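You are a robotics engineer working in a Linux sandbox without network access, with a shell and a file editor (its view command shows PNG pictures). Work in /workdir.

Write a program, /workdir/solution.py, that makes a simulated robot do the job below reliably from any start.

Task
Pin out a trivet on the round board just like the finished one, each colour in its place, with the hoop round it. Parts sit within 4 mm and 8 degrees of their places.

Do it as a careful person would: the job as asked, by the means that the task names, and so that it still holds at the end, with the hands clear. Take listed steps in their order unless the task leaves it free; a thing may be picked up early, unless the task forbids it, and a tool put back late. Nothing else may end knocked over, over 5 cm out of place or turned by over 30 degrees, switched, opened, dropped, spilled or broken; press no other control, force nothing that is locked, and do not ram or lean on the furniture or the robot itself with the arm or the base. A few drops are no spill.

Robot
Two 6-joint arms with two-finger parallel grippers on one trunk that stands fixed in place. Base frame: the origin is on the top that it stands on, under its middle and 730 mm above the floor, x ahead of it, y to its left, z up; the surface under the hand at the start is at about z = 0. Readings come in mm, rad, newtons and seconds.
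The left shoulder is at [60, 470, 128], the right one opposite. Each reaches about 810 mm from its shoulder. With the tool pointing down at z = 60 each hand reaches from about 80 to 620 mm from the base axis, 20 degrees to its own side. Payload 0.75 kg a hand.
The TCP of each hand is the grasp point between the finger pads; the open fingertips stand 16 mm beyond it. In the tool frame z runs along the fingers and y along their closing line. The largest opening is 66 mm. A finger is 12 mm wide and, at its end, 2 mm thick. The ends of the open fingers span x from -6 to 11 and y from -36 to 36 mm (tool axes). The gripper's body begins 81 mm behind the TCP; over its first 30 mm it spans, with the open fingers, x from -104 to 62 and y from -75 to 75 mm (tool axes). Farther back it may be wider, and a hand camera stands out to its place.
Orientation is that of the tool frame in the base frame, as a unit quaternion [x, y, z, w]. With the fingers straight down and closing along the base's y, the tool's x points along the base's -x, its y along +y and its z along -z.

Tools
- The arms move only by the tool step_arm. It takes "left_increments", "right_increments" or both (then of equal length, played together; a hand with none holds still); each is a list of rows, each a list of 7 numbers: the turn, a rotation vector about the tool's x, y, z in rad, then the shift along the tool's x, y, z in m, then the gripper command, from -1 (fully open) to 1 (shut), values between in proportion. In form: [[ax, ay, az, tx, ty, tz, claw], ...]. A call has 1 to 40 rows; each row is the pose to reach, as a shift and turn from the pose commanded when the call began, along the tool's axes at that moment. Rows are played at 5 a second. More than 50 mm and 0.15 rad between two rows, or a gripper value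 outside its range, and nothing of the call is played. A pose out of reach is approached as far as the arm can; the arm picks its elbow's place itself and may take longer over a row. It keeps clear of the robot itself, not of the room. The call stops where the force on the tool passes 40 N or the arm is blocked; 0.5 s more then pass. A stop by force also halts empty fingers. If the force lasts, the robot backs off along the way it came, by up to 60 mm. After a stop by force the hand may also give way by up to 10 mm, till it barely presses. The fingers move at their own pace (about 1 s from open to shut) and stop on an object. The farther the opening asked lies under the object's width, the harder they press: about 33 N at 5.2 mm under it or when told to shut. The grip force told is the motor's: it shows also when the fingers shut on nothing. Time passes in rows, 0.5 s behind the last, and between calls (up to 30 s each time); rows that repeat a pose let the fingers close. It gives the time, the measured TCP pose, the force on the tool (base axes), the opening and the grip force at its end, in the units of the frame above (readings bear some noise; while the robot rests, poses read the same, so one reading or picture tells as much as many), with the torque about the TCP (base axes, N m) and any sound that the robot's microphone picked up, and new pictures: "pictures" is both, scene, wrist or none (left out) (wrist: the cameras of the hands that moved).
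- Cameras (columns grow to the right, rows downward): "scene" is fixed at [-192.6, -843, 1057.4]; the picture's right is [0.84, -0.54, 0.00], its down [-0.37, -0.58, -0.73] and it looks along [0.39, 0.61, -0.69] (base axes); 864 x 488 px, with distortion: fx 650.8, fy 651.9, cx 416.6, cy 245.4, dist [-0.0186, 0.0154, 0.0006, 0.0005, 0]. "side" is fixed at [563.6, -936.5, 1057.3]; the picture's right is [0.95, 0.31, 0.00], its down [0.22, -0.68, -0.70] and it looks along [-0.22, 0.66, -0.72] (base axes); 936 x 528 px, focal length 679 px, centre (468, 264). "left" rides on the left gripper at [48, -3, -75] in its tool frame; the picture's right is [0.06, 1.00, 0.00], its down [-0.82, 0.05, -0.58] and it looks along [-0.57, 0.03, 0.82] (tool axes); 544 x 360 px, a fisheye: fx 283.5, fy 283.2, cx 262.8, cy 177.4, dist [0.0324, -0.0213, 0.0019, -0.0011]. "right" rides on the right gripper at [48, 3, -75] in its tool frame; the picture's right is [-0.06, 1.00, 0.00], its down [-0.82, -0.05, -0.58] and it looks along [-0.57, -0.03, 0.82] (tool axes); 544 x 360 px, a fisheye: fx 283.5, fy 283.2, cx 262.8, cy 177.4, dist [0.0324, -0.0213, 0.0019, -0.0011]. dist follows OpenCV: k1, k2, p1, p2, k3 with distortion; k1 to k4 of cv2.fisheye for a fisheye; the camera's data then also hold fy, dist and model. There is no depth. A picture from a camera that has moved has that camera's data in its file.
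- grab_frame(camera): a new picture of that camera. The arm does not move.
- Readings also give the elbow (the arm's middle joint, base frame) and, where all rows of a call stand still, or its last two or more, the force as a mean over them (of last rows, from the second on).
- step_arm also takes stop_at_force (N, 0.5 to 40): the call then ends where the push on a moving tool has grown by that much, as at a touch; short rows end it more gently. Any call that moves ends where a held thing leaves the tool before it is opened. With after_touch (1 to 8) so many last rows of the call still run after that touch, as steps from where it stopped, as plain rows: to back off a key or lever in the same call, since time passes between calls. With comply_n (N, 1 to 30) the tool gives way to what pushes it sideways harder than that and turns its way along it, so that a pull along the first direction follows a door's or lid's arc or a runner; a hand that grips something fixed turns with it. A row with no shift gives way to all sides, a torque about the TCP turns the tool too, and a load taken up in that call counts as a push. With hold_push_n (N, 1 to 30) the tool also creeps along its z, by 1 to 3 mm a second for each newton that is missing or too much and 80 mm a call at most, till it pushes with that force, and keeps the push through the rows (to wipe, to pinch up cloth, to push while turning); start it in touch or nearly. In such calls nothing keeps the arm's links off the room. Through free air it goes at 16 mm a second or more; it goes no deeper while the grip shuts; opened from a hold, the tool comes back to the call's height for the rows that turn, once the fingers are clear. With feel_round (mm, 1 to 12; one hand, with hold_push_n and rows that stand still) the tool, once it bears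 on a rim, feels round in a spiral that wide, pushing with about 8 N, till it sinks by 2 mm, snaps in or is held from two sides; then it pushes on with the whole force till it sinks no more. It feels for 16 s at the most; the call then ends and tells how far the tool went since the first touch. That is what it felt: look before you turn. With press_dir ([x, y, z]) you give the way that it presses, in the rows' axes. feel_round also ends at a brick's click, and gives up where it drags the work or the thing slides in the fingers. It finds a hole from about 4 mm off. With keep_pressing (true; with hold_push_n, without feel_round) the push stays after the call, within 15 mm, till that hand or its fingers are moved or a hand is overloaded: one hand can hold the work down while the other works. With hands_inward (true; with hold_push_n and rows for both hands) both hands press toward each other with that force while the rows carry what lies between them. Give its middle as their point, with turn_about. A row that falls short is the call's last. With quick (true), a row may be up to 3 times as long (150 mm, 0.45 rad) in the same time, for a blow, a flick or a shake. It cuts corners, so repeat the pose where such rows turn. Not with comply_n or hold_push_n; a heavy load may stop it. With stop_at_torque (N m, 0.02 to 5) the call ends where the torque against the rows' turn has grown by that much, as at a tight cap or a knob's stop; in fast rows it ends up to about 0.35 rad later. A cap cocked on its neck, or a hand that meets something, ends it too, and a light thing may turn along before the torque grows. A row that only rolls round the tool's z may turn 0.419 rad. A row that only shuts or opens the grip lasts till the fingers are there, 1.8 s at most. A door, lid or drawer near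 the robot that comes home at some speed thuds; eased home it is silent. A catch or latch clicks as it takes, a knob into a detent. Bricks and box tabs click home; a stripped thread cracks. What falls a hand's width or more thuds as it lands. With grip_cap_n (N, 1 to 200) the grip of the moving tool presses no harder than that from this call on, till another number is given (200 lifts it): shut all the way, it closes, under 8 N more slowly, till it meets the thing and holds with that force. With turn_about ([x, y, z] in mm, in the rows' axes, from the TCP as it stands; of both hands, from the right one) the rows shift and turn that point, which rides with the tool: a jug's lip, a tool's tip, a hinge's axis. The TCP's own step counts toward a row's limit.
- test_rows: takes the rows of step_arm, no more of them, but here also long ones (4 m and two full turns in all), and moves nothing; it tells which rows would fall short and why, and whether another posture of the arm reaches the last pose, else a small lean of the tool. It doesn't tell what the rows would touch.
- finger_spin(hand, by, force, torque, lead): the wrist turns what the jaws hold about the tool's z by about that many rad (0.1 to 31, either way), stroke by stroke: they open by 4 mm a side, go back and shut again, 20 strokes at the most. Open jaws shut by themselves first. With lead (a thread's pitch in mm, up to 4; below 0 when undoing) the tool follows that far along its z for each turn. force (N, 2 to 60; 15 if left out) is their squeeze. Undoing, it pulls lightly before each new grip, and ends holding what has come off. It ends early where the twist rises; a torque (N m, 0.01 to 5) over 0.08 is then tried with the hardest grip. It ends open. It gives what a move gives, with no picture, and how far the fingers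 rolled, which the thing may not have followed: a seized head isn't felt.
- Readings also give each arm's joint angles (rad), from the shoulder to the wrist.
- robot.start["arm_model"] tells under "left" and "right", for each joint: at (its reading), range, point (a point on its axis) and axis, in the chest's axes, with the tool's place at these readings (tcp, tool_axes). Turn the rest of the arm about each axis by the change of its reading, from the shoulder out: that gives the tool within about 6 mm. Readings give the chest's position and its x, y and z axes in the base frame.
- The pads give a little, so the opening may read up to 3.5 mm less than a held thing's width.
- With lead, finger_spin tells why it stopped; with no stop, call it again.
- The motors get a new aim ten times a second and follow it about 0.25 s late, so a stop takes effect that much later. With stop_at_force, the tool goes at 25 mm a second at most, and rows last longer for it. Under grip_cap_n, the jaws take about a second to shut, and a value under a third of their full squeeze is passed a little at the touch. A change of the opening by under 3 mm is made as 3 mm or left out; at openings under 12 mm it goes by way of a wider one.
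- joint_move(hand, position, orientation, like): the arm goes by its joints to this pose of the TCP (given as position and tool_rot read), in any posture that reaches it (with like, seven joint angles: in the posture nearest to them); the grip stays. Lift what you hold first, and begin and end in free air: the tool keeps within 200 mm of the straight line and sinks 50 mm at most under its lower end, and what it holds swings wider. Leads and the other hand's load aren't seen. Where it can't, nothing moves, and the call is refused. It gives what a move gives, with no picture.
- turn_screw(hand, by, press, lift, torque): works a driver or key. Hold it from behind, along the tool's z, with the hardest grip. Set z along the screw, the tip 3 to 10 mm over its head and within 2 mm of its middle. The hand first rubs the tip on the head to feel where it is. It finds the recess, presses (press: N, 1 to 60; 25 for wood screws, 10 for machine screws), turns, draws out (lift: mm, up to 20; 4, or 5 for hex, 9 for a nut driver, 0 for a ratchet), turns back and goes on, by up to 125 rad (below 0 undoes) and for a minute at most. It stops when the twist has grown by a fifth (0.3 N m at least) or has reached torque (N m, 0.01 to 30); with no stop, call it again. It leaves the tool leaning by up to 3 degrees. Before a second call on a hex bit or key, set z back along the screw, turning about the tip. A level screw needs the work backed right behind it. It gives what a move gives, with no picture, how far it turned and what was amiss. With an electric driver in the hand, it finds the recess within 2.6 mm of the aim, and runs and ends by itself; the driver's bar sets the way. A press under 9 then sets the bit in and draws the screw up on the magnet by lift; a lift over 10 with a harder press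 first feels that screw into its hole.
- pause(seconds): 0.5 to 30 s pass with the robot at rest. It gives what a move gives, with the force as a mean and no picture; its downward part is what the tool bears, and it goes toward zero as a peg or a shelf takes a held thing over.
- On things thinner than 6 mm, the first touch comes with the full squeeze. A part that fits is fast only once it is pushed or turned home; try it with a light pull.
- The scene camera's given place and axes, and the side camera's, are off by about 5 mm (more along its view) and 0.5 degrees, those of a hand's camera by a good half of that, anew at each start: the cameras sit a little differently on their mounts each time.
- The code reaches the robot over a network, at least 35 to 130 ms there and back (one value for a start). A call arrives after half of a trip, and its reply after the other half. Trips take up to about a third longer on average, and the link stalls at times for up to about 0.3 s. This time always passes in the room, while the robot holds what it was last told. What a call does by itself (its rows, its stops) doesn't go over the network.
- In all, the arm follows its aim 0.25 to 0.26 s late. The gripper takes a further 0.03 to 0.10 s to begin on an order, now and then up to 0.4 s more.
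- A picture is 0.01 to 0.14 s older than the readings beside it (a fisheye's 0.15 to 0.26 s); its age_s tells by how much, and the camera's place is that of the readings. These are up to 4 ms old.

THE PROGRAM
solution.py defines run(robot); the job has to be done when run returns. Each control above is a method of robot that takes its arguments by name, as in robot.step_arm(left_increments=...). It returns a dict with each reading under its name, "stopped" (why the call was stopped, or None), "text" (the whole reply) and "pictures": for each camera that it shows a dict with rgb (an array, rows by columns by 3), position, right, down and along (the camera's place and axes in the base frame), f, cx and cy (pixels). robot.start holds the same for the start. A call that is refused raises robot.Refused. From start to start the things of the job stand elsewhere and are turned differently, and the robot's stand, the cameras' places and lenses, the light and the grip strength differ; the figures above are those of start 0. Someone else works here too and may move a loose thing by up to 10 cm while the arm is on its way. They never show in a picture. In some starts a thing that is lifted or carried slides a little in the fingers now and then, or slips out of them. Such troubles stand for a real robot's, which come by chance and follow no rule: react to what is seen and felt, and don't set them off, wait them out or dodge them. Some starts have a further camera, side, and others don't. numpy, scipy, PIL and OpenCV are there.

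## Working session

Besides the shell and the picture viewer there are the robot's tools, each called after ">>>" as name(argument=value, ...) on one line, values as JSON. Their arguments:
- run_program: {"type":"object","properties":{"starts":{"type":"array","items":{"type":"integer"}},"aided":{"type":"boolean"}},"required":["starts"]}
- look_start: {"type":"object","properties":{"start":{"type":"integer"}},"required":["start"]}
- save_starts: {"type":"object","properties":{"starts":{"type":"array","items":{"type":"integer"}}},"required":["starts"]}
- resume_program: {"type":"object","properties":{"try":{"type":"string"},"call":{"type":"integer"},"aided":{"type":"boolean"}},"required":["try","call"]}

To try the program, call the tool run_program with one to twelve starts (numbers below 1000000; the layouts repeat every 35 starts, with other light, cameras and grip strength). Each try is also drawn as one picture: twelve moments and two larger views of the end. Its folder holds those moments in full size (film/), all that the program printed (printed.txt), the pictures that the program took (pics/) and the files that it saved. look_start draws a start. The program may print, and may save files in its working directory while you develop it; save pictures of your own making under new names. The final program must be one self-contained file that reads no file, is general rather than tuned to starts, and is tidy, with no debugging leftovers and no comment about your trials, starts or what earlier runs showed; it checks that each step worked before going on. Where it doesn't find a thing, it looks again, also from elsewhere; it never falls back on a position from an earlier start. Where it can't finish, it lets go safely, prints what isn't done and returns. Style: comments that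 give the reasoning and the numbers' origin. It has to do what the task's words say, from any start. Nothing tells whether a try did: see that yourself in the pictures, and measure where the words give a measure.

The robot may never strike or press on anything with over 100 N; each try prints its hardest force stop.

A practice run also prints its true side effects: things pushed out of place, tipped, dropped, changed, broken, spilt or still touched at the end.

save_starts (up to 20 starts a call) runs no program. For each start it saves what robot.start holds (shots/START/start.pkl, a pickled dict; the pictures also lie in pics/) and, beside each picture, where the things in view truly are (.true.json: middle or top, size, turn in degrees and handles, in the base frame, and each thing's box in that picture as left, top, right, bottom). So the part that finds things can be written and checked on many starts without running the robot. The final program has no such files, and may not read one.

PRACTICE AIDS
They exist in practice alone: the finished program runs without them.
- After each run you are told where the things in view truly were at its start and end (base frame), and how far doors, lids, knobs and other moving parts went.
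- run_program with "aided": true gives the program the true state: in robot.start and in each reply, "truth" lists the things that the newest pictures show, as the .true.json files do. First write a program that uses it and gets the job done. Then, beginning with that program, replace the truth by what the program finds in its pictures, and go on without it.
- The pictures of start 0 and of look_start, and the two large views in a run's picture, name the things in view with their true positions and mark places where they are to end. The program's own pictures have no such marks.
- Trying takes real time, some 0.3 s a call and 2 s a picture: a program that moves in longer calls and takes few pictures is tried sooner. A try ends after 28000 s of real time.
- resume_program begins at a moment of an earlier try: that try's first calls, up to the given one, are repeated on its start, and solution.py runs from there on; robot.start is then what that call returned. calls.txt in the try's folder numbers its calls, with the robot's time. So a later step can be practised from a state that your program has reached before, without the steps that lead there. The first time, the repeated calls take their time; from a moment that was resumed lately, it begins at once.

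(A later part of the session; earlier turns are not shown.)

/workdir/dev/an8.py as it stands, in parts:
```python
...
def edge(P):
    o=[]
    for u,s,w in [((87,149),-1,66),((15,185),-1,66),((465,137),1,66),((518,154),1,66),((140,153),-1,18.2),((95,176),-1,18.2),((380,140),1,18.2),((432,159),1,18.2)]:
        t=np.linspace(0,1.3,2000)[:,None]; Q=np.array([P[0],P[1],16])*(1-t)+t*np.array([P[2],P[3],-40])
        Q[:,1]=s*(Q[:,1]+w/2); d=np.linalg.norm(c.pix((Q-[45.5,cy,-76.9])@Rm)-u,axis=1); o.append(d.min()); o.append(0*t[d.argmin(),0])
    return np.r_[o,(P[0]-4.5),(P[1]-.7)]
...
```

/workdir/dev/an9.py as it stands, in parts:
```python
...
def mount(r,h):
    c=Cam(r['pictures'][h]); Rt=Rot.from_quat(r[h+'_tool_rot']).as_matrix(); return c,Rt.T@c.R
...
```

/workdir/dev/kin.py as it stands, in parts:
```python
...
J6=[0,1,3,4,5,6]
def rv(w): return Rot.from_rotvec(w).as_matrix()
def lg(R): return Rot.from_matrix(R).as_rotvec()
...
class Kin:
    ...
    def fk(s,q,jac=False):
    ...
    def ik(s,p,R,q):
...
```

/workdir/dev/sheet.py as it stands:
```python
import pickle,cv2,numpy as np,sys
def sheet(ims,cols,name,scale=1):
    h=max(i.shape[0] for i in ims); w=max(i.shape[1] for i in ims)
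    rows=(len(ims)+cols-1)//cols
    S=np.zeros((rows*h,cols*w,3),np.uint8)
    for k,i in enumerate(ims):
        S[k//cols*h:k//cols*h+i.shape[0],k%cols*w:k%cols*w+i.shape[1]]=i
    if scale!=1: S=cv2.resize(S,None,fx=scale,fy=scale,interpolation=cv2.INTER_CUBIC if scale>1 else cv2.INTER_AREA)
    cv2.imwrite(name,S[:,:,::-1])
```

View /workdir/dev/a.png

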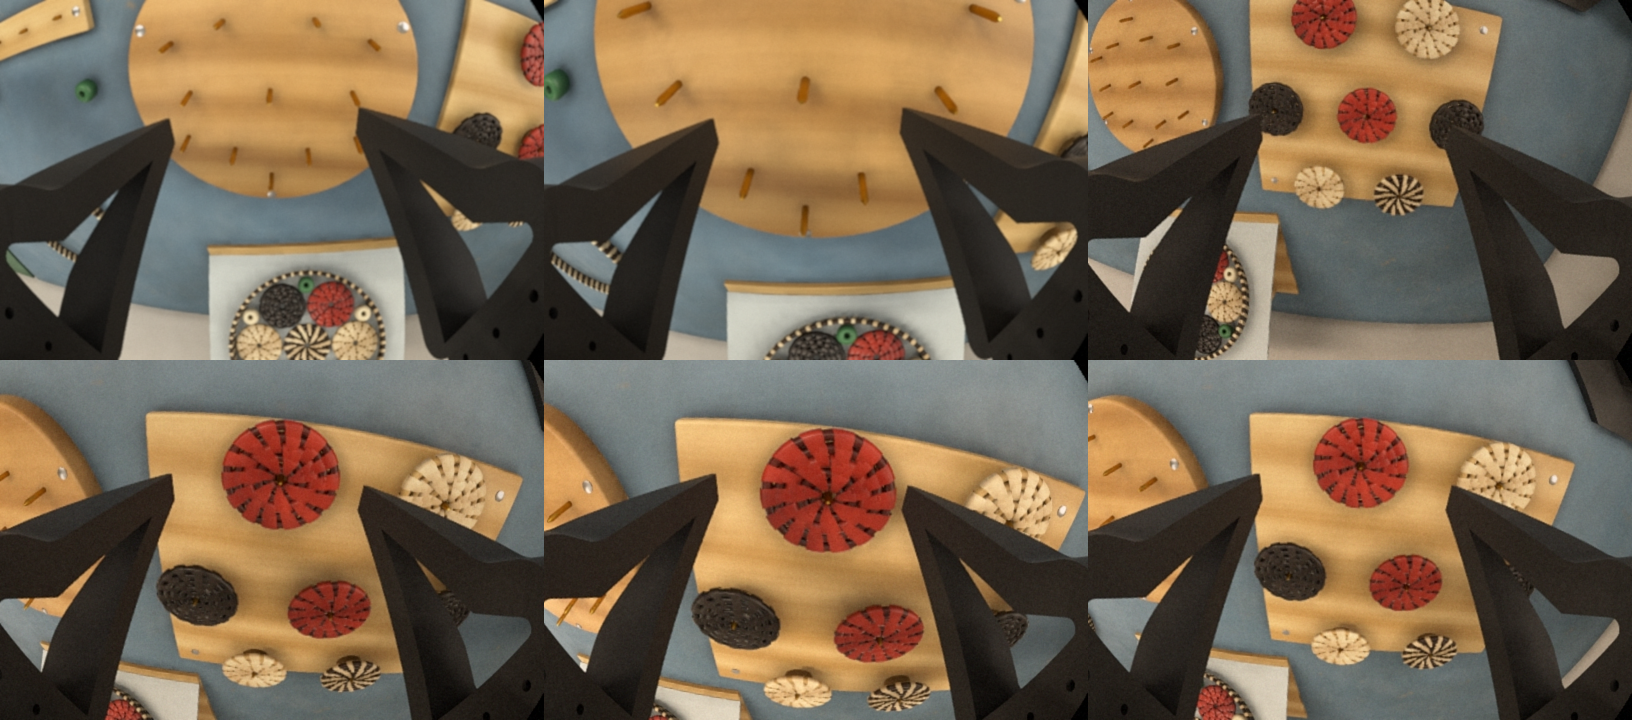

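```bash
cd /workdir; cat > dev/t1.py <<'E'
import sys,pickle,json,numpy as np; sys.path.insert(0,'dev')
L=pickle.load(open('runs/004_start0/log.pkl','rb'))
r=L[35][2]
print({k:v for k,v in r.items() if k not in('pictures','truth','text')})
print({k:v for k,v in r['pictures']['left'].items() if k!='rgb'})
print(r['text'][:900])
print(L[0][2]['arm_model']['left'])
for s in range(0,35,3):
    d=pickle.load(open(f'shots/{s}/start.pkl','rb'))
    T=json.load(open(f'shots/{s}/pics/000_scene.true.json'))['things']
    print(s,d['left_position'],d['left_tool_rot'],d['right_position'],d['right_tool_rot'],[t['yaw'] for t in T if 'rosette' in t['name']])
E
python dev/t1.py
```

```text
{'stopped': None, 'time_s': 53.6, 'left_position': [221.7, 256.3, 74.9], 'left_tool_rot': [0.001, 1.0, -0.002, 0.004], 'left_contact_force': [1.4, -0.7, 4.9], 'left_ft_torque': [0.23, 0.21, 0.0], 'left_width': 66.0, 'left_gripper_force': 0.2, 'left_joint angles': [0.925, -0.157, 0.0, 2.286, -0.003, 1.004, 0.925], 'left_elbow': [66.9, 461.0, 434.1], 'right_position': [302.0, -298.2, 217.1], 'right_tool_rot': [-0.004, 1.0, 0.003, -0.002], 'right_contact_force': [5.7, 5.3, 0.2], 'right_ft_torque': [0.19, -0.15, -0.03], 'right_width': 66.0, 'right_gripper_force': 0.0, 'right_joint angles': [0.613, -0.204, 0.0, 1.833, 0.009, 1.513, 0.604], 'right_elbow': [58.1, -472.0, 434.0], "left joints allow a turn about the tool's z of": [3.84, -2.094], 'chest position': [0.1, -0.0, 128.1], 'chest axes': [[1.0, 0.0, 0.0], [0.0, 1.0, 0.0], [0.0, 0.0, 1.0]]}
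{'position': array([172.8, 255. , 149.2]), 'right': array([-0.0577,  0.9983, -0.0059]), 'down': array([0.8118, 0.0503, 0.5818]), 'along': array([ 0.5811,  0.0288, -0.8133]), 'f': 283.5, 'cx': 262.8, 'cy': 177.4, 'fy': 283.2, 'dist': array([ 0.0324, -0.0213,  0.0019, -0.0011]), 'model': 'fisheye', 'age_s': 0.241}
time_s: 53.6
left_position: [221.7, 256.3, 74.9]
left_tool_rot: [0.001, 1.0, -0.002, 0.004]
left_contact_force: [1.4, -0.7, 4.9]
left_ft_torque: [0.23, 0.21, 0.0]
left_width: 66.0
left_gripper_force: 0.2
left_joint angles: [0.925, -0.157, 0.0, 2.286, -0.003, 1.004, 0.925]
left_elbow: [66.9, 461.0, 434.1]
right_position: [302.0, -298.2, 217.1]
right_tool_rot: [-0.004, 1.0, 0.003, -0.002]
right_contact_force: [5.7, 5.3, 0.2]
right_ft_torque: [0.19, -0.15, -0.03]
right_width: 66.0
right_gripper_force: 0.0
right_joint angles: [0.613, -0.204, 0.0, 1.833, 0.009, 1.513, 0.604]
right_elbow: [58.1, -472.0, 434.0]
left joints allow a turn about the tool's z of: [3.84, -2.094]
chest position: [0.1, -0.0, 128.1]
chest axes: [[1.0, 0.0, 0.0], [0.0, 1.0, 0.0], [0.0, 0.0, 1.0]]
{'at': [0.63844, -0.12706, 0.0, 1.33971, 0.0, 1.94238, 0.63705], 'range': [[-3.05433, 3.05433], [-1.81514, 1.22173], [0.0, 0.0], [0.03491, 3.10669], [-3.05433, 3.05433], [-1.8326, 2.19911], [-3.05433, 3.05433]], 'point': [[60.0, 470.0, -48.0], [60.0, 470.0, 0.0], [60.0, 470.0, 0.0], [76.9, 457.5, 305.2], [227.3, 345.8, 375.3], [302.5, 290.0, 410.3], [301.4, 290.9, 305.6]], 'axis': [[0.0, 0.0, -1.0], [0.596, 0.803, 0.0], [0.0, 0.0, 0.0], [0.596, 0.803, 0.0], [-0.7521, 0.5582, -0.3505], [0.596, 0.803, 0.0], [0.0109, -0.0081, 0.9999]], 'slides': [False, False, False, False, False, False, False], 'tcp': [300.4, 291.6, 210.6], 'tool_axes': [[-0.9999, 0.0006, 0.0101], [0.0006, 1.0, 0.0081], [-0.0101, 0.0081, -0.9999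]]}
0 [300.4, 291.9, 338.6] [0.0, 1.0, 0.004, -0.005] [288.7, -9.6, 222.1] [-0.002, 1.0, -0.007, -0.005] [90.0, 90.0, 90.0, 90.0, 99.0, 90.0, 90.0]
3 [406.0, 390.5, 224.1] [0.001, 1.0, 0.001, -0.007] [288.8, -10.7, 221.9] [-0.001, 1.0, -0.008, -0.003] [90.0, 90.0, 90.0, 90.0, 90.0, 90.0, 90.0]
6 [284.6, 210.4, 311.7] [0.001, 1.0, 0.005, -0.004] [287.4, -22.0, 222.0] [-0.002, 1.0, -0.007, -0.004] [90.0, 90.0, 77.0, 90.0, 90.0, 90.0, 90.0]
9 [338.1, 244.9, 224.0] [0.002, 1.0, 0.005, -0.006] [345.3, -73.9, 222.4] [-0.002, 1.0, -0.007, -0.004] [90.0, 90.0, 90.0, 90.0, 90.0, 88.0, 90.0]
12 [307.2, 335.7, 322.0] [0.0, 1.0, 0.003, -0.005] [288.9, -7.7, 221.5] [-0.001, 1.0, -0.009, -0.004] [90.0, 90.0, 94.0, 90.0, 90.0, 90.0, 90.0]
15 [345.3, 293.7, 270.4] [0.001, 1.0, 0.004, -0.005] [346.5, -67.2, 222.2] [-0.002, 1.0, -0.006, -0.005] [90.0, 90.0, 90.0, 90.0, 90.0, 90.0, 90.0]
18 [335.1, 293.9, 257.2] [0.001, 1.0, 0.004, -0.005] [288.6, 4.8, 221.7] [-0.003, 1.0, -0.006, -0.004] [90.0, 90.0, 90.0, 90.0, 90.0, 90.0, 90.0]
21 [291.9, 299.2, 339.5] [0.0, 1.0, 0.003, -0.006] [288.6, -8.3, 221.9] [-0.002, 1.0, -0.008, -0.004] [90.0, 90.0, 90.0, 90.0, 90.0, 90.0, 90.0]
24 [267.4, 231.7, 310.0] [0.0, 1.0, 0.005, -0.004] [288.0, -15.7, 221.9] [-0.003, 1.0, -0.008, -0.004] [90.0, 90.0, 90.0, 90.0, 90.0, 91.0, 90.0]
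27 [320.9, 408.8, 252.2] [0.001, 1.0, 0.003, -0.006] [395.7, -469.7, 203.5] [-0.002, 1.0, -0.002, -0.007] [90.0, 90.0, 90.0, 90.0, 90.0, 90.0, 92.0]
30 [356.6, 217.5, 223.8] [0.002, 1.0, 0.005, -0.005] [344.6, -73.8, 221.9] [-0.003, 1.0, -0.007, -0.005] [90.0, 90.0, 91.0, 90.0, 90.0, 90.0, 90.0]
33 [344.6, 341.2, 263.1] [0.001, 1.0, 0.004, -0.006] [350.0, -45.0, 221.9] [-0.003, 1.0, -0.007, -0.006] [90.0, 90.0, 90.0, 90.0, 90.0, 90.0, 90.0]
```

```bash
cd /workdir; cat > dev/t2.py <<'E'
import sys,pickle; sys.path.insert(0,'dev')
from kin import *
from scipy.optimize import least_squares
np.set_printoptions(precision=1,suppress=True,linewidth=200)
for st in (0,7):
    L=pickle.load(open(f'runs/005_start{st}/log.pkl','rb'))
    for h in('left','right'):
        K=Kin(L[0][2],h); D=[]; prev=None
        for tag,kw,r in L[1:]:
            if kw['h']!=h: continue
            q=K.ik(np.array(r[h+'_position']),Rot.from_quat(r[h+'_tool_rot']).as_matrix(),np.array(r[h+'_joint angles'])[J6])
            if [k for k in r if 'reach' in k]: print('reach',st,h,len(D)); break
            if prev is not None and tag=='cal':
                p0,R0=prev; p1,R1=kw['cmd']; pm,Rm=p1+(p0-p1)*.1,R1@rv(lg(R1.T@R0)*.1)
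                d=K.ik(p1,R1,q)-K.ik(pm,Rm,q)
                _,_,J=K.fk(q,True)
                D.append((kw['cmd'],q,d))
            prev=kw['cmd']
        p00=np.array(L[0][2][h+'_position']); R00=Rot.from_quat(L[0][2][h+'_tool_rot']).as_matrix()
        def lag(x):
            return np.array([K.ik(p00+x[:3]+rv(x[3:6]/1000)@(p-p00),rv(x[3:6]/1000)@R,q)-q for (p,R),q,d in D])*1000
        S=np.array([np.clip(d/0.004,-1,1) for _,_,d in D])
        s=least_squares(lambda x:((lag(x)-S*x[6:])/[1,3,3,3,3,3]).ravel(),np.zeros(12),diff_step=None,x_scale=1,loss='soft_l1',jac='3-point')
        r=lag(s.x)-S*s.x[6:]
        print(st,h,len(D),'Terr',s.x[:6],'to down',lg(np.diag([-1.,1,-1])@R00.T)*1000,'h',s.x[6:],'sd',r.std(0))
        if st==0 and h=='left':
            for a,b in zip(lag(s.x),D): print(a,b[2]*1000)
E
python dev/t2.py
```

```text
0 left 24 Terr [-1.1 -1.4 -1.4  9.4 -3.   0.5] to down [ -8. -10.   0.] h [1.6 9.8 7.7 2.  2.5 2.9] sd [1.4 3.6 3.4 3.9 3.5 3.1]
[-1.6 -3.7  3.7  3.3 -3.  -2.9] [-14.6 -51.4  55.5  46.  -25.6 -52.1]
[ 2.2  8.7 -8.1  1.4  0.4  3. ] [  5.2  65.6 -93.7  -0.9  76.9  75. ]
[ -3.6 -11.6   6.6   1.    5.2  -4.7] [ -42.2   -7.3   13.1   80.5   28.4 -215.2]
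[ 4.2 10.4 -8.9 -7.4  0.7  0. ] [  8.3   9.  -17.  -33.8  19.4  -2.7]
[ 1.4  7.9 -5.4  2.2 -2.4  2.8] [ 30.6  41.3 -54.5  -1.5  64.3 203.9]
[ -2.5  -8.8 -12.9   3.4   4.4  -1.9] [ -33.5   -3.4  -19.1   29.4   40.4 -152. ]
[ 1.2  8.1 -5.5 -3.1 -2.5 -0. ] [ -22.7   41.   -36.5   29.2   22.9 -150.1]
[ 1.1  1.  -9.2 -0.2  3.1  5.8] [ 40.2   9.7 -23.2 -34.2  55.5 183.4]
[ 0.1 11.6  0.9 -7.2  4.7  3.3] [ -61.6   14.1   -5.2   73.9   40.8 -207. ]
[  2.5  12.8 -14.5  -7.1   7.2   2.5] [ 23.5  25.6 -49.4 -40.7  45.9  42.8]
[  1.6   8.6 -11.    1.3   2.6   9.7] [  2.5  13.2 -16.8   3.8  13.3  21.1]
[-0.4 -9.9  5.6 -0.9  1.3 -2.4] [-18.4 -35.1  50.9  40.  -37.1 -55.7]
[  1.1  11.2 -12.6   0.8   4.1   5.6] [ 11.1  56.6 -70.4   6.7  59.6 162.8]
[ 1.1  8.5  6.5  0.4 -4.9 -2.3] [ 15.7   3.9   1.7 -29.5  -4.8  16.6]
[-0.9  8.2 -7.3  2.7  1.3 -1.4] [-14.7  22.3 -41.5  32.9  45.3 -25.3]
[ -2.2 -14.    4.9   4.4  -4.   -3.1] [ -9.6 -16.8  30.2  14.1 -31.4 -49.6]
[ -2.   11.7 -13.1   1.    4.3  -6.2] [ -39.    21.5  -39.7   20.8   55.7 -179.8]
[-0.8  9.  -6.6  2.6 -2.7  4.7] [  42.2   73.8 -104.9  -10.6  115.4  210.7]
[ -3.8 -15.8   8.3   9.9  -7.2  -4.6] [-16.8 -15.3  24.6  26.9 -24.7   1.8]
[ -2.7 -11.8  -5.7   6.3  -5.   -4.4] [-10.6   0.1 -11.4   9.9  19.4 -86.2]
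[  2.6 -11.5  11.   -7.6 -11.6   9. ] [ 20.6 -11.1  39.2 -66.8 -40.3  50.1]
[ 0.7  9.3 -7.4 -1.4 -1.  -1.5] [ -16.6   48.9  -82.1   -2.8   91.2 -124.6]
[ 0.8  9.  -6.4  1.3 -2.7  1.9] [ 36.   56.4 -82.6  -7.9 103.9 231.6]
[ -1.9 -10.    5.9   6.5  -3.8  -1.2] [ -39.9  -17.3   27.5   82.3  -32.5 -158.2]
0 right 22 Terr [-0.1  0.2 -0.6 -1.3 -2.6 -0.5] to down [ 14. -10.  -4.] h [-0.6 12.2  7.9 -0.2  2.6  1.9] sd [2.2 3.3 3.2 3.7 2.9 3.3]
7 left 24 Terr [-0.6 -1.4 -0.5 15.1 -2.9  0.3] to down [ -6. -10.   0.] h [1.1 9.4 7.1 0.2 3.3 2.3] sd [1.4 4.1 3.7 3.6 3.6 3.6]
7 right 22 Terr [  0.8   0.3   3.  -21.8  -8.8   0.8] to down [ -2. -14.   4.] h [ 0.7 10.8  6.6  1.2  2.2  2. ] sd [2.  3.1 3.7 4.5 3.5 3.4]
```

```bash
mkdir -p /workdir/src && cd /workdir/src && cat > p1_base.py <<'E'
"""Pin out a trivet on the round board like the finished one, and lay the hoop round it.

All lengths are in mm and all angles in rad; places are in the base frame unless a name says otherwise.
"""
import itertools

import cv2
import numpy as np
from scipy.optimize import least_squares, linear_sum_assignment

UP = np.array([0.0, 0.0, 1.0])
DEG = np.pi / 180


class Trouble(Exception):
    """A step did not work out; the message says which."""


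# ---------------------------------------------------------------- geometry

def rot(vector):
    return cv2.Rodrigues(np.asarray(vector, float))[0]


def rotvec(R):
    return cv2.Rodrigues(np.ascontiguousarray(R))[0].ravel()


def nearest_rotation(M):
    u, _, v = np.linalg.svd(M)
    return u @ v


def from_quaternion(q):
    q = np.asarray(q, float)
    return rot(unit(q[:3]) * 2 * np.arctan2(norm(q[:3]), q[3]))


def norm(v):
    return np.linalg.norm(v, axis=-1)


def unit(v):
    v = np.asarray(v, float)
    return v / (norm(v)[..., None] + 1e-12)


def wrap(angle):
    return (angle + np.pi) % (2 * np.pi) - np.pi


def heading(angle):
    return np.stack([np.cos(angle), np.sin(angle), np.zeros_like(angle, float)], -1)


def bearing(v):
    return np.arctan2(v[..., 1], v[..., 0])


def turn_between(a, b):
    """The shortest rotation that takes direction a to direction b."""
    axis = np.cross(a, b)
    return rot(unit(axis) * np.arctan2(norm(axis), np.dot(a, b)))


def pointing(yaw, tilt=0.0, roll=0.0):
    """Tool axes with the fingers down and the camera looking along yaw; tilt swings the fingertips that way."""
    return rot([0, 0, yaw]) @ rot([0, -tilt, 0]) @ rot([roll, 0, 0]) @ np.diag([-1.0, 1.0, -1.0])


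# ---------------------------------------------------------------- pictures

def sample(image, uv):
    """The image's values at the pixels uv; NaN outside it."""
    flat = np.nan_to_num(np.asarray(uv, np.float32), nan=-9).reshape(-1, uv.shape[-2], 2)
    out = cv2.remap(image, flat[..., 0], flat[..., 1], cv2.INTER_LINEAR,
                    borderMode=cv2.BORDER_CONSTANT, borderValue=(np.nan,) * 4)
    return out.reshape(uv.shape[:-1] + image.shape[2:])


def peaks(score):
    """For each row: where it is greatest, to a fraction of a sample, and that value."""
    k = np.clip(score.argmax(1), 1, score.shape[1] - 2)
    before, top, after = (score[np.arange(len(k)), k + d] for d in (-1, 0, 1))
    return k + np.clip(0.5 * (before - after) / np.minimum(before - 2 * top + after, -1e-6), -1, 1), top


class View:
    """One picture with its camera's place p and axes R (columns: right, down, along)."""

    def __init__(self, picture):
        self.rgb = np.asarray(picture["rgb"]).astype(np.float32)
        self.p = np.array(picture["position"], float)
        self.R = nearest_rotation(np.array([picture["right"], picture["down"], picture["along"]], float).T)
        self.f = np.array([picture["f"], picture.get("fy", picture["f"])], float)
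        self.c = np.array([picture["cx"], picture["cy"]], float)
        self.fisheye = picture.get("model") == "fisheye"
        self.k = np.array(picture.get("dist", np.zeros(5)), float)
        self.hidden = np.zeros(self.rgb.shape[:2], np.uint8)

    def pixels(self, Q):
        """Pixels of points given in the camera's own axes (OpenCV's lens models)."""
        k = self.k
        if self.fisheye:
            r = np.hypot(Q[..., 0], Q[..., 1]) + 1e-9
            t = np.arctan2(r, Q[..., 2])
            t2 = np.minimum(t * t, 2.0)     # the polynomial folds back beyond the picture's corners
            bent = t * (1 + t2 * (k[0] + t2 * (k[1] + t2 * (k[2] + t2 * k[3]))))
            return Q[..., :2] * (bent / r)[..., None] * self.f + self.c
        depth = np.maximum(Q[..., 2], 1e-3)
        x, y = Q[..., 0] / depth, Q[..., 1] / depth
        r2 = np.minimum(x * x + y * y, 2.0)
        g = 1 + r2 * (k[0] + r2 * (k[1] + r2 * k[4]))
        return np.stack([x * g + 2 * k[2] * x * y + k[3] * (r2 + 2 * x * x),
                         y * g + k[2] * (r2 + 2 * y * y) + 2 * k[3] * x * y], -1) * self.f + self.c

    def project(self, P):
        return self.pixels((np.asarray(P, float) - self.p) @ self.R)

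    def rays(self, uv):
        want = (np.asarray(uv, float) - self.c) / self.f
        m = want.copy()
        for _ in range(7):
            if self.fisheye:
                t = norm(m)[..., None] + 1e-9
                Q = np.concatenate([m * np.sin(t) / t, np.cos(t)], -1)
            else:
                Q = np.concatenate([m, np.ones_like(m[..., :1])], -1)
            m = m + want - (self.pixels(Q) - self.c) / self.f
        return unit(Q) @ self.R.T

    def at_height(self, uv, z):
        d = self.rays(uv)
        return self.p + d * ((z - self.p[2]) / np.minimum(d[..., 2], -1e-3))[..., None]

    def cover(self, points, margin=2):
        """Marks the convex outline of these points as showing something else than is looked for."""
        hull = cv2.convexHull(np.clip(self.project(points), -3000, 3000).round().astype(np.int32))
        cv2.fillConvexPoly(self.hidden, hull, 1)
        cv2.polylines(self.hidden, [hull], True, 1, 2 * margin)

    def visible(self, blur=0.7):
        """The picture with its grain smoothed and NaN where it is hidden."""
        image = cv2.GaussianBlur(self.rgb, (0, 0), blur)
        image[self.hidden > 0] = np.nan
        return image

    def moved(self, step, pivot):
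        """The same picture with the camera shifted by step[:3] and turned by step[3:] about the pivot."""
        view = self.copy(False)
        turn = rot(step[3:])
        view.p, view.R = pivot + step[:3] + turn @ (self.p - pivot), turn @ self.R
        return view

    def copy(self, own_mask=True):
        view = object.__new__(View)
        view.__dict__.update(self.__dict__)
        if own_mask:
            view.hidden = self.hidden.copy()
        return view


E
cat > p2_arm.py <<'E'
# ---------------------------------------------------------------- arms

JOINTS = [0, 1, 3, 4, 5, 6]     # the third of the seven readings belongs to no joint
# How far each joint trails its aim through friction, measured by moving it to and fro.
FRICTION = np.array([1.3, 10.5, 7.0, 2.0, 3.0, 3.0]) * 1e-3
FULL_OPENING = 66.0
TIP = 16.0                      # the fingertips stand this far beyond the TCP
# Outline of one finger as the hand camera sees it: tool x, distance outward from the pad, tool z.
# It runs from the tip along the outer edge, round the knuckle and back along the inner edge.
FINGER_OUTLINE = np.array([[9.5, 0, 12.6], [9.5, 2.2, 12.6], [19.8, 25.7, -40], [21.5, 200, -40],
                           [-100, 200, -60], [-100, 8, -62], [-19.5, 5.3, -40], [-0.3, 0, 12.6]])


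class Arm:
    """One arm. Poses given to it and told by it are true ones: joint readings plus the calibrated offsets."""

    def __init__(self, robot, side):
        self.robot, self.side = robot, side
        start = robot.start
        model = start["arm_model"][side]
        chest, axes = np.array(start["chest position"], float), np.array(start["chest axes"], float)
        self.at = np.array(model["at"])[JOINTS]
        self.limits = np.array(model["range"])[JOINTS]
        self.points = np.array(model["point"])[JOINTS] @ axes + chest
        self.axes = unit(np.array(model["axis"])[JOINTS] @ axes)
        self.tcp = np.array(model["tcp"]) @ axes + chest
        self.tool = nearest_rotation((np.array(model["tool_axes"]) @ axes).T)
        self.shoulder = self.points[1]
        self.hand_length = norm(self.tcp - self.points[4])
        self.reach = norm(self.points[2] - self.shoulder) + norm(self.points[4] - self.points[2])
        self.offsets = np.zeros(6)
        self.read(start)
        self.aim = self.q.copy()            # the joints of the pose last commanded, in terms of readings
        self.bias = np.zeros(6)             # the part of aim - reading that is not friction
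        self.claw = 1 - 2 * self.width / FULL_OPENING
        camera = View(start["pictures"][side] if side in start["pictures"] else
                      robot.grab_frame(camera=side)["pictures"][side])
        p, R = self.pose()
        self.mount = self.given_mount = (R.T @ (camera.p - p), R.T @ camera.R)

    # Kinematics.

    def frames(self, q):
        """The TCP, the tool's axes, and each joint's point and axis at the joint angles q."""
        R, t, points, axes = np.eye(3), np.zeros(3), [], []
        for point, axis, angle in zip(self.points, self.axes, q - self.at):
            points.append(R @ point + t)
            axes.append(R @ axis)
            turn = rot(axis * angle)
            R, t = R @ turn, R @ (point - turn @ point) + t
        return R @ self.tcp + t, R @ self.tool, np.array(points), np.array(axes)

    def forward(self, q):
        return self.frames(q)[:2]

    def inverse(self, p, R, q):
        """Joint angles for the pose by Newton's method from q; None where it does not converge."""
        for _ in range(40):
            p1, R1, points, axes = self.frames(q)
            error = np.r_[p - p1, rotvec(R @ R1.T)]
            if norm(error[:3]) < 0.005 and norm(error[3:]) < 3e-5:
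                return q
            step = np.linalg.lstsq(np.vstack([np.cross(axes, p1 - points).T, axes.T]), error, rcond=None)[0]
            q = q + step * min(1, 0.4 / np.abs(step).max())
        return None

    def posture(self, p, R):
        """Joint angles (elbow up) that hold the pose with room to spare for corrections, or None."""
        wrist = p - R[:, 2] * self.hand_length - self.shoulder
        if norm(wrist) > self.reach - 7:
            return None
        swing = wrap(bearing(wrist) - bearing(self.points[4] - self.shoulder))
        q = self.at.copy()
        q[0] += swing * self.axes[0, 2]
        roll = self.forward(q)[1].T @ R
        q[5] = wrap(q[5] + np.arctan2(roll[1, 0] - roll[0, 1], roll[0, 0] + roll[1, 1]) * (self.axes[5] @ self.tool[:, 2]))
        q = self.inverse(p, R, q)
        if q is None:
            return None
        read = q - self.offsets
        # A wrist that is nearly straight (fifth joint near zero) would spin its two roll joints.
        inside = (read > self.limits[:, 0] + 0.06).all() and (read < self.limits[:, 1] - 0.06).all() and read[4] > 0.25
        return q if inside else None

    def pose(self):
        return self.forward(self.q + self.offsets)

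    def camera_pose(self, p, R):
        return p + R @ self.mount[0], R @ self.mount[1]

    # Readings and pictures.

    def read(self, reply):
        side = self.side
        coarse = np.array(reply[side + "_joint angles"], float)[JOINTS]
        # The TCP's reading is much finer than those of the joints, which come in steps of 0.1 degree.
        q = self.inverse(np.array(reply[side + "_position"], float), from_quaternion(reply[side + "_tool_rot"]), coarse)
        self.q = q if q is not None and np.abs(q - coarse).max() < 0.02 else coarse
        self.width = float(reply[side + "_width"])

    def view(self, reply):
        """The hand camera's picture, placed by the calibrated arm, with the fingers marked as hidden."""
        view = View(reply["pictures"][self.side])
        view.q, view.tool = self.q.copy(), self.pose()
        view.p, view.R = self.camera_pose(*view.tool)
        share = np.linspace(0, 1, 24)[:, None, None]
        outline = (FINGER_OUTLINE * (1 - share) + np.roll(FINGER_OUTLINE, -1, 0) * share).transpose(1, 0, 2).reshape(-1, 3)
        for side in (-1, 1):
            finger = (outline + [0, self.width / 2, 0]) * [1, side, 1]
            polygon = view.pixels((finger - self.mount[0]) @ self.mount[1]).round().astype(np.int32)
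            cv2.fillPoly(view.hidden, [polygon], 1)
            cv2.polylines(view.hidden, [polygon], True, 1, 7)
        return view

    def look(self):
        reply = self.robot.grab_frame(camera=self.side)
        return self.view(reply)

    # Motion.

    def play(self, aims, look=False, **options):
        """Commands these joint aims, one row each, and keeps track of where the command then stands."""
        aims = list(aims) + [aims[-1]] * (2 if look else 0)     # the picture is 0.26 s old: stand still for it
        reply = None
        while aims:
            batch, aims = aims[:40], aims[40:]
            p0, R0 = self.forward(self.aim)
            rows = [[*map(float, rotvec(R0.T @ R)), *map(float, R0.T @ (p - p0) / 1000), float(self.claw)]
                    for p, R in map(self.forward, batch)]
            if look and not aims:
                options["pictures"] = "wrist"
            try:
                reply = self.robot.step_arm(**{self.side + "_increments": rows}, **options)
            except self.robot.Refused as refusal:
                raise Trouble(f"the {self.side} arm refused a move: {refusal}")
            self.read(reply)
            self.aim = batch[-1].copy()
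            # Friction accounts for 0.03 rad at most; after a stop or a short row the command is where the arm is.
            fell_short = any("out of reach" in key for key in reply) or np.abs(self.aim - self.q).max() > 0.09
            if reply["stopped"] or fell_short:
                self.aim, self.bias = self.q.copy(), np.zeros(6)
                raise Trouble(f"the {self.side} arm was stopped: {reply['stopped'] or 'it fell short'}")
        return self.view(reply) if look else None

    def learn_bias(self, before, direction, gain):
        """A joint that has just slid trails by its friction, and no joint trails by more: the rest is bias."""
        lag = self.aim - self.q
        slid = (self.q - before) * direction > 0.001
        self.bias += gain * slid * (lag - direction * FRICTION - self.bias)
        self.bias = np.clip(self.bias, lag - 1.3 * FRICTION - 0.002, lag + 1.3 * FRICTION + 0.002)

    def go(self, *poses, look=False, speed=28.0):
        """Moves straight from pose to pose, at up to speed mm a row, easing in and out."""
        q = before = self.q
        p0, R0 = self.pose()
        aims, direction = [], np.clip((self.aim - self.q - self.bias) / FRICTION, -1, 1)
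        for p1, R1 in poses:
            turn = rotvec(R0.T @ R1)
            count = int(1.35 * max(norm(p1 - p0) / speed, norm(turn) / 0.11)) + 2
            pace = np.minimum(1, np.sin(np.pi * (np.arange(count) + 0.5) / count) * 1.6)
            for share in np.cumsum(pace) / pace.sum():
                true = self.inverse(p0 + (p1 - p0) * share, R0 @ rot(turn * share), q + self.offsets)
                if true is None:
                    raise Trouble(f"the {self.side} arm cannot follow its path")
                # Each joint is led by its friction, the way it is going.
                direction = np.clip(direction + (true - self.offsets - q) / 0.002, -1, 1)
                q = true - self.offsets
                aims.append(q + self.bias + direction * FRICTION)
            p0, R0 = p1, R1
        view = self.play(aims, look)
        self.learn_bias(before, np.trunc(direction), 0.4)
        return view

    def nudge(self, point, goal, look=False, rows=None):
        """A short move of a point of the tool (tool axes) by the first three joints: the wrist sticks and jumps."""
        q = self.q.copy()
        for _ in range(3):
            p, R, points, axes = self.frames(q + self.offsets)
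            at = p + R @ point
            levers = np.cross(axes[:3], at - points[:3])
            q[:3] += np.linalg.solve(levers.T, goal - at)
        before, step = self.q, q - self.q
        # A joint that has under 0.2 mm to add is left alone, as is its slack.
        direction = np.sign(step) * np.r_[np.abs(step[:3]) * norm(levers) > 0.2, 0, 0, 0]
        first = np.where(direction != 0, before + self.bias + direction * FRICTION, self.aim)
        p, R = self.pose()
        count = rows or int(norm(goal - p - R @ point) / 3) + 1
        view = self.play([first + step * np.abs(direction) * k / count for k in range(count + 1)], look)
        self.learn_bias(before, direction, 1.0)
        return view

    def place_of(self, point):
        p, R = self.pose()
        return p + R @ point

    def settle(self, point, goal, across=0.5, height=0.8, tries=5):
        """Nudges until the point is that close to the goal; tells whether it got there."""
        for attempt in range(tries + 1):
            error = goal - self.place_of(point)
            if norm(error[:2]) < across and abs(error[2]) < height:
                return True
            if attempt < tries:
                self.nudge(point, goal)
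        return False

    def grip(self, opening, look=False):
        """Sets the opening; 0 shuts the fingers on what is between them. They need 1 s, and up to 0.5 s to begin."""
        rows = 4 + int(abs(opening - self.width) / FULL_OPENING * 5)
        self.claw = float(np.clip(1 - 2 * opening / FULL_OPENING, -1, 1))
        return self.play([self.aim] * rows, look)


E
cat > p3_board.py <<'E'
# ---------------------------------------------------------------- the round board

# The board's make, measured in hand camera pictures from many sides.
BOARD_RADIUS, BOARD_CHAMFER = 107.25, 1.1
PIN_HEIGHT, PIN_RADIUS, PIN_CONE = 20.0, 1.5, 2.5
SIXTHS = np.arange(6) * 60 * DEG
# The centre pin, six more for rosettes and six for beads, in the board's axes.
PINS = np.vstack([np.zeros(3), 58.0 * heading(SIXTHS + 30 * DEG), 76.3 * heading(SIXTHS)])
SCREWS = 101.1 * heading(SIXTHS) + 0.7 * UP


def ring(radius, z, count=12):
    return radius * heading(np.arange(count) * 2 * np.pi / count) + z * UP


PIN_SHAPE = np.vstack([ring(PIN_RADIUS, 0), ring(PIN_RADIUS, PIN_HEIGHT - PIN_CONE), ring(0.6, PIN_HEIGHT)])


def warmth(rgb):
    """Red against blue: about 0.27 on wood, 0 on white and below 0 on the table."""
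    return (rgb[..., 0] - rgb[..., 2]) / (rgb.sum(-1) + 30)


def board_candidates(view):
    """(score, place) for the spots of the table that look most like a wooden disc of the board's size."""
    cell = 5.0
    grid = np.stack([*np.meshgrid(np.arange(0, 750, cell), np.arange(-550, 550, cell), indexing="ij")], -1)
    grid = np.dstack([grid, np.full(grid.shape[:2], 20.0)])
    rgb = sample(view.visible(), view.project(grid))
    # Dark pixels are arms, which tell nothing about what lies behind them.
    wood = np.nan_to_num(np.clip((warmth(rgb) - 0.1) / 0.05, -1, 1) * (rgb.sum(-1) > 200)).astype(np.float32)
    r = np.hypot(*np.meshgrid(*[np.arange(-28, 29) * cell] * 2))
    inside, outside = (r < BOARD_RADIUS - 6) * (0.3 + r / BOARD_RADIUS), (r > BOARD_RADIUS + 6) & (r < BOARD_RADIUS + 28)
    kernel = inside / inside.sum() - outside / outside.sum()
    score = cv2.filter2D(wood, -1, kernel.astype(np.float32) / 2, borderType=cv2.BORDER_CONSTANT)
    found = []
    for _ in range(2):
        best = np.unravel_index(score.argmax(), score.shape)
        found.append((float(score[best]), grid[best]))
        score[norm(grid - grid[best]) < BOARD_RADIUS] = -1
    return found


class Board:
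    """The round board: the middle of its top, and its turn."""

    def __init__(self, centre, yaw=0.0):
        self.centre, self.yaw = np.array(centre, float), yaw

    def world(self, local):
        return self.centre + local @ rot([0, 0, self.yaw]).T

    def rim_marks(self, view, image, reach):
        """Points of the rim with the pixel where wood gives way to table, up to reach pixels from where expected."""
        out = heading(np.arange(0, 360, 2) * DEG)
        # Where the board's side faces the camera its outline is the foot, which lies in shade and counts for less.
        foot = out @ (view.p - self.centre) > BOARD_RADIUS
        P = self.centre + out * BOARD_RADIUS - np.where(foot, self.centre[2], BOARD_CHAMFER)[:, None] * UP
        uv = view.project(P)
        along = unit(view.project(P + 0.1 * np.cross(UP, out)) - uv)
        normal = along[:, ::-1] * [1, -1]
        normal *= np.sign(((view.project(P + out) - uv) * normal).sum(1))[:, None]
        steps = np.arange(-reach - 3, reach + 3.01, 0.5)
        line = uv[:, None] + normal[:, None] * steps[:, None]
        rgb = np.mean([sample(image, line + k * along[:, None]) for k in (-1.5, 0, 1.5)], 0)
        red = rgb[..., 0] - rgb[..., 2]
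        at, _ = peaks(np.nan_to_num(red[:, 4:-8] - red[:, 8:-4]))
        rows, k = np.arange(len(P)), at.round().astype(int)
        inner, outer = rgb[rows, k], rgb[rows, k + 12]
        good = (warmth(inner) > 0.1) & (warmth(outer) < warmth(inner) - 0.15) & (outer.sum(1) > 150)
        seen = uv + normal * (at / 2 - reach)[:, None]
        return [(P[good], seen[good], normal[good] * np.where(foot, 0.15, 0.5)[good, None])]

    @staticmethod
    def brass(view):
        """High on the pins: they are darker than the wood in blue more than in red, which the grain is not."""
        return 0.5 * np.log(view.rgb[..., 0] + 15) - np.log(view.rgb[..., 2] + 15)

    def pin_marks(self, view, brass, reach, pins):
        """The middle of each of these pins, with the pixel where a drawing of the pin matches best."""
        marks = []
        for foot in self.world(PINS[pins]):
            outline = view.project(foot + PIN_SHAPE)
            low, high = np.floor(outline.min(0) - 3).astype(int), np.ceil(outline.max(0) + 4).astype(int)
            if (low < reach).any() or (high + reach > brass.shape[::-1]).any():
                continue
            drawing = np.zeros((high - low)[::-1] * 4, np.uint8)
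            hull = cv2.convexHull(((outline - low + 0.5) * 4 - 0.5).astype(np.float32))
            cv2.fillConvexPoly(drawing, (hull * 16).round().astype(np.int32), 255, cv2.LINE_8, 4)
            drawing = cv2.resize(drawing.astype(np.float32), tuple(map(int, high - low)), interpolation=cv2.INTER_AREA)
            drawing = cv2.GaussianBlur(drawing, (0, 0), 0.9)
            if view.hidden[low[1]:high[1], low[0]:high[0]][drawing > 1].any():
                continue
            match = cv2.matchTemplate(brass[low[1] - reach:high[1] + reach, low[0] - reach:high[0] + reach],
                                      drawing, cv2.TM_CCOEFF_NORMED)
            y, x = np.unravel_index(match.argmax(), match.shape)
            if match[y, x] < 0.72 or not (0 < x < 2 * reach and 0 < y < 2 * reach):
                continue
            m = match[y - 1:y + 2, x - 1:x + 2].astype(float)
            twist = (m[2, 2] + m[0, 0] - m[0, 2] - m[2, 0]) / 4
            bend = np.array([[m[1, 2] + m[1, 0] - 2 * m[1, 1], twist], [twist, m[2, 1] + m[0, 1] - 2 * m[1, 1]]])
            fine = np.linalg.lstsq(bend, [(m[1, 0] - m[1, 2]) / 2, (m[0, 1] - m[2, 1]) / 2], rcond=None)[0]
            middle = foot + UP * PIN_HEIGHT / 2
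            marks.append(point_mark(middle, view.project(middle) + np.clip(fine, -1, 1) + [x - reach, y - reach], 1.0))
        return marks

    def screw_marks(self, view, image):
        """Each screw head in view, with the middle of its grey patch in the wood."""
        steps = np.arange(-4.5, 4.51, 0.25)
        patch = np.stack([*np.meshgrid(steps, steps), np.zeros((len(steps),) * 2)], -1)
        patch = patch[norm(patch) < 4.5]
        marks = []
        for screw in self.world(SCREWS):
            rgb = sample(image, view.project(screw + patch))
            if not np.isfinite(rgb).all():
                continue
            grey = -warmth(rgb)
            low, high = np.percentile(grey, [15, 85])
            weight = np.clip((grey - low) / (high - low + 1e-6), 0.3, 0.7) - 0.3
            if high - low > 0.08 and weight[norm(patch) > 4.1].mean() < 0.08:
                marks.append(point_mark(screw, view.project(screw + weight @ patch / weight.sum()), 0.6))
        return marks

    def locate_camera(self, view, reaches, spread, pins=slice(None)):
        """The view with its camera's pose refitted to rim, pins and screws, and how many pins and screws it used.

        reaches: the search width in pixels of each round; spread: how far off (mm, rad) the pose may be.
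        """
        image, brass, step, spots = view.visible(), self.brass(view), np.zeros(6), []
        sigma = np.repeat(spread, 3)
        pivot = view.p + view.R[:, 2] * min(norm(self.centre - view.p), 130)
        for reach in reaches:
            now = view.moved(step, pivot)
            spots = self.pin_marks(now, brass, reach + 2, pins) if reach <= 10 else []
            spots += self.screw_marks(now, image) if reach <= 3 else []
            P, seen, weight = map(np.concatenate, zip(*self.rim_marks(now, image, reach), *spots))

            def misfit(x):
                # Marks are good to about 0.3 px.
                return np.r_[((view.moved(x * sigma, pivot).project(P) - seen) * weight).sum(1), 0.3 * x]

            step = least_squares(misfit, step / sigma, loss="soft_l1", f_scale=0.4, max_nfev=15).x * sigma
        view = view.moved(step, pivot)
        return view, sum(norm(view.project(P[0]) - seen[0]) < 1.2 for P, seen, _ in spots)

    def turn_seen(self, view):
        """The turn, within 30 degrees of its own, at which the pins show best in this view."""
        brass = self.brass(view)
        ridge = cv2.GaussianBlur(brass, (0, 0), 1.5) - cv2.GaussianBlur(brass, (0, 0), 6)
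        ridge[cv2.dilate(view.hidden, np.ones((13, 13), np.uint8)) > 0] = 0
        ridge = cv2.dilate(np.clip(ridge, 0, 0.15), np.ones((5, 5), np.uint8))
        turns = np.arange(-30, 30) * DEG
        P = np.array([Board(self.centre, self.yaw + turn).world(PINS[1:]) for turn in turns]) + UP * PIN_HEIGHT / 2
        return turns[np.nan_to_num(sample(ridge, view.project(P))).sum(1).argmax()]


def point_mark(point, pixel, weight):
    return np.array([point, point]), np.array([pixel, pixel]), np.eye(2) * weight


def calibrate(sights, board):
    """Fits each arm's joint offsets and camera mount, and the board's place, to the camera poses seen.

    sights: {arm: [(joint readings, camera place, camera axes), ...]}, the camera's pose in the board's axes.
    Returns the typical miss that is left, in mm.
    """
    # Expected sizes: offsets of some degrees, a mount off by 3 mm and 0.3 degrees (as the robot's data sheet says).
    sigma = np.r_[[4 * DEG] * 6, [3.0] * 3, [0.35 * DEG] * 3]
    arms = [arm for arm in sights if sights[arm]]
    guess = np.r_[board.centre, board.yaw]

    def apply(x):
        change = guess + x[:4] * [15, 15, 5, 5 * DEG]
        board.centre, board.yaw = change[:3], change[3]
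        for arm, own in zip(arms, x[4:].reshape(-1, 12) * sigma):
            arm.offsets = own[:6]
            arm.mount = (arm.given_mount[0] + own[6:9], rot(own[9:]) @ arm.given_mount[1])

    def misses(x):
        apply(x)
        turn, out = rot([0, 0, board.yaw]), []
        for arm in arms:
            for q, p_seen, R_seen in sights[arm]:
                p, R = arm.camera_pose(*arm.forward(q + arm.offsets))
                # A turn of 0.17 degrees weighs as much as a miss of 0.5 mm; both are what the gears' play leaves.
                out.append(np.r_[p - R @ R_seen.T @ p_seen - board.centre, rotvec(R @ R_seen.T @ turn.T) * 170])
        return np.array(out)

    x = least_squares(lambda x: np.r_[misses(x).ravel() / 0.5, x], np.zeros(4 + 12 * len(arms)),
                      loss="soft_l1", f_scale=2.0, max_nfev=20).x
    return float(np.sqrt((misses(x) ** 2).mean()))


E
cat > ../dev/build.py <<'E'
import sys,glob
parts=sys.argv[1:]
src=''.join(open(f'/workdir/{p}').read() for p in parts)
open('/workdir/solution.py','w').write(src)
E
cd /workdir; cat > dev/t3.py <<'E'
import sys,pickle,time,glob; sys.path.insert(0,'dev')
for f in ('p1_base','p2_arm','p3_board'): exec(open(f'src/{f}.py').read())
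np.set_printoptions(precision=2,suppress=True,linewidth=200)
class R: pass
for s in range(35):
    d=pickle.load(open(f'shots/{s}/start.pkl','rb')); r=R(); r.start=d
    out=[]
    for c,p in d['pictures'].items():
        v=Arm(r,c).view(d) if c in('left','right') else View(p)
        b=board_candidates(v)
        out.append(f"{c[:2]} {b[0][0]:.2f} {b[0][1][:2].astype(int)} {b[1][0]:.2f}")
    print(s,' | '.join(out))
E
python dev/t3.py
```

```text
0 sc 0.59 [290 280] 0.47 | ri 0.57 [260  45] 0.44 | le 0.68 [285  80] 0.50 | si 0.98 [295  25] 0.45
1 sc 0.97 [260  50] 0.47 | ri 0.66 [290  25] 0.39 | le 0.38 [335 315] 0.20 | si 0.97 [270  25] 0.43
2 sc 0.86 [285  30] 0.44 | ri 0.20 [ 585 -240] 0.13 | le 0.45 [290  45] 0.41 | si 0.90 [280  30] 0.37
3 sc 0.51 [270  40] 0.50 | ri 0.67 [295  25] 0.34 | le 0.29 [350 325] 0.23 | si 0.56 [290 265] 0.53
4 sc 0.54 [275  70] 0.45 | ri 0.59 [275  40] 0.37 | le 0.32 [360 295] 0.25 | si 0.96 [280  40] 0.47
5 sc 0.63 [280  30] 0.52 | ri 0.59 [265  40] 0.39 | le 0.47 [240   5] 0.46 | si 0.99 [270  50] 0.49
6 sc 0.90 [275  50] 0.48 | ri 0.59 [270  40] 0.38 | le 0.65 [265  25] 0.43 | si 0.89 [285  30] 0.38
7 sc 1.00 [280  45] 0.41 | ri 0.20 [ 585 -250] 0.12 | le 0.78 [245  70] 0.38 | si 0.97 [275  20] 0.46
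8 sc 0.99 [280  50] 0.38 | ri 0.64 [290  55] 0.42 | le 0.60 [280  85] 0.47 | si 0.98 [280  30] 0.45
9 sc 0.97 [230  20] 0.46 | ri 0.33 [640   0] 0.30 | le 0.36 [235  35] 0.36 | si 1.00 [220  50] 0.52
10 sc 0.97 [265  40] 0.50 | ri 0.65 [280  40] 0.37 | le 0.44 [365 295] 0.43 | si 0.70 [280  25] 0.34
11 sc 0.99 [280  15] 0.50 | ri 0.65 [290  30] 0.44 | le 0.46 [345 310] 0.46 | si 0.92 [280  45] 0.63
12 sc 0.99 [265  35] 0.46 | ri 0.60 [270  50] 0.42 | le 0.67 [285  65] 0.45 | si 0.93 [280   5] 0.40
13 sc 1.00 [285  50] 0.58 | ri 0.60 [280  25] 0.28 | le 0.41 [280  70] 0.39 | si 0.87 [285  25] 0.38
14 sc 0.99 [280  40] 0.44 | ri 0.61 [275  35] 0.36 | le 0.40 [275  60] 0.33 | si 0.80 [270  35] 0.43
15 sc 0.96 [280  25] 0.49 | ri 0.43 [275  35] 0.30 | le 0.49 [290  25] 0.45 | si 0.99 [270  45] 0.51
16 sc 0.86 [265  25] 0.45 | ri 0.20 [ 530 -225] 0.14 | le 0.72 [280  55] 0.50 | si 0.82 [270  25] 0.43
17 sc 0.99 [335  25] 0.51 | ri 0.19 [ 570 -265] 0.15 | le 0.44 [310  70] 0.37 | si 0.99 [315  35] 0.51
18 sc 0.90 [330  45] 0.40 | ri 0.78 [340  45] 0.40 | le 0.72 [325  55] 0.49 | si 0.65 [325  25] 0.28
19 sc 0.80 [265  20] 0.54 | ri 0.55 [255  35] 0.29 | le 0.56 [295  45] 0.47 | si 0.38 [585   0] 0.30
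20 sc 0.96 [270  55] 0.45 | ri 0.21 [ 580 -245] 0.11 | le 0.34 [350 295] 0.29 | si 0.95 [275  30] 0.49
21 sc 0.98 [265  10] 0.46 | ri 0.61 [275  55] 0.43 | le 0.77 [290  40] 0.48 | si 0.91 [275  40] 0.49
22 sc 0.95 [275  35] 0.42 | ri 0.63 [290  40] 0.37 | le 0.48 [265  40] 0.41 | si 0.79 [270  35] 0.46
23 sc 0.94 [275  25] 0.37 | ri 0.41 [275  20] 0.40 | le 0.66 [265  20] 0.52 | si 0.83 [255  55] 0.46
24 sc 0.91 [270  45] 0.51 | ri 0.63 [280  15] 0.39 | le 0.72 [300  55] 0.49 | si 0.94 [280  10] 0.46
25 sc 0.70 [215  45] 0.49 | ri 0.48 [235  55] 0.38 | le 0.60 [230  70] 0.49 | si 0.63 [220  35] 0.46
26 sc 0.98 [260  60] 0.50 | ri 0.55 [265  30] 0.24 | le 0.33 [345 280] 0.18 | si 0.44 [280  25] 0.34
27 sc 0.96 [275  15] 0.46 | ri 0.19 [ 565 -250] 0.13 | le 0.41 [355 290] 0.38 | si 0.96 [260  20] 0.52
28 sc 0.96 [290  25] 0.45 | ri 0.63 [295  25] 0.44 | le 0.71 [310  65] 0.45 | si 0.94 [275  45] 0.48
29 sc 0.73 [270  15] 0.52 | ri 0.21 [ 585 -240] 0.13 | le 0.77 [290  60] 0.48 | si 0.69 [270   0] 0.54
30 sc 0.90 [270  45] 0.46 | ri 0.38 [285  20] 0.32 | le 0.44 [300  40] 0.41 | si 0.74 [270  40] 0.54
31 sc 0.88 [225  60] 0.41 | ri 0.20 [ 575 -240] 0.12 | le 0.30 [305 335] 0.29 | si 0.94 [230  40] 0.46
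32 sc 0.66 [210   0] 0.37 | ri 0.38 [240  35] 0.21 | le 0.24 [565 200] 0.20 | si 0.70 [235  35] 0.42
33 sc 0.71 [315  50] 0.60 | ri 0.53 [315  40] 0.25 | le 0.56 [350  10] 0.51 | si 0.44 [320  -5] 0.40
34 sc 0.95 [260  35] 0.47 | ri 0.20 [ 570 -255] 0.13 | le 0.83 [295  10] 0.45 | si 0.94 [275  35] 0.50
```

```bash
cd /workdir; cat > dev/t1.py <<'E'
import sys,pickle,cv2; sys.path.insert(0,'dev')
from sheet import sheet
L=pickle.load(open('runs/004_start0/log.pkl','rb'))
a=L[36][2]['pictures']['left']['rgb']; b=L[23][2]['pictures']['right']['rgb']; c=L[3][2]['pictures']['right']['rgb']
z=lambda im,x,y,w,h,k: cv2.resize(im[y:y+h,x:x+w],None,fx=k,fy=k,interpolation=cv2.INTER_CUBIC)
sheet([z(a,200,55,170,150,4),z(a,135,215,280,145,3),z(c,200,235,220,125,4),z(c,50,60,80,60,8)],2,'dev/a.png')
E
python dev/t1.py
```

```text
(no output)
```

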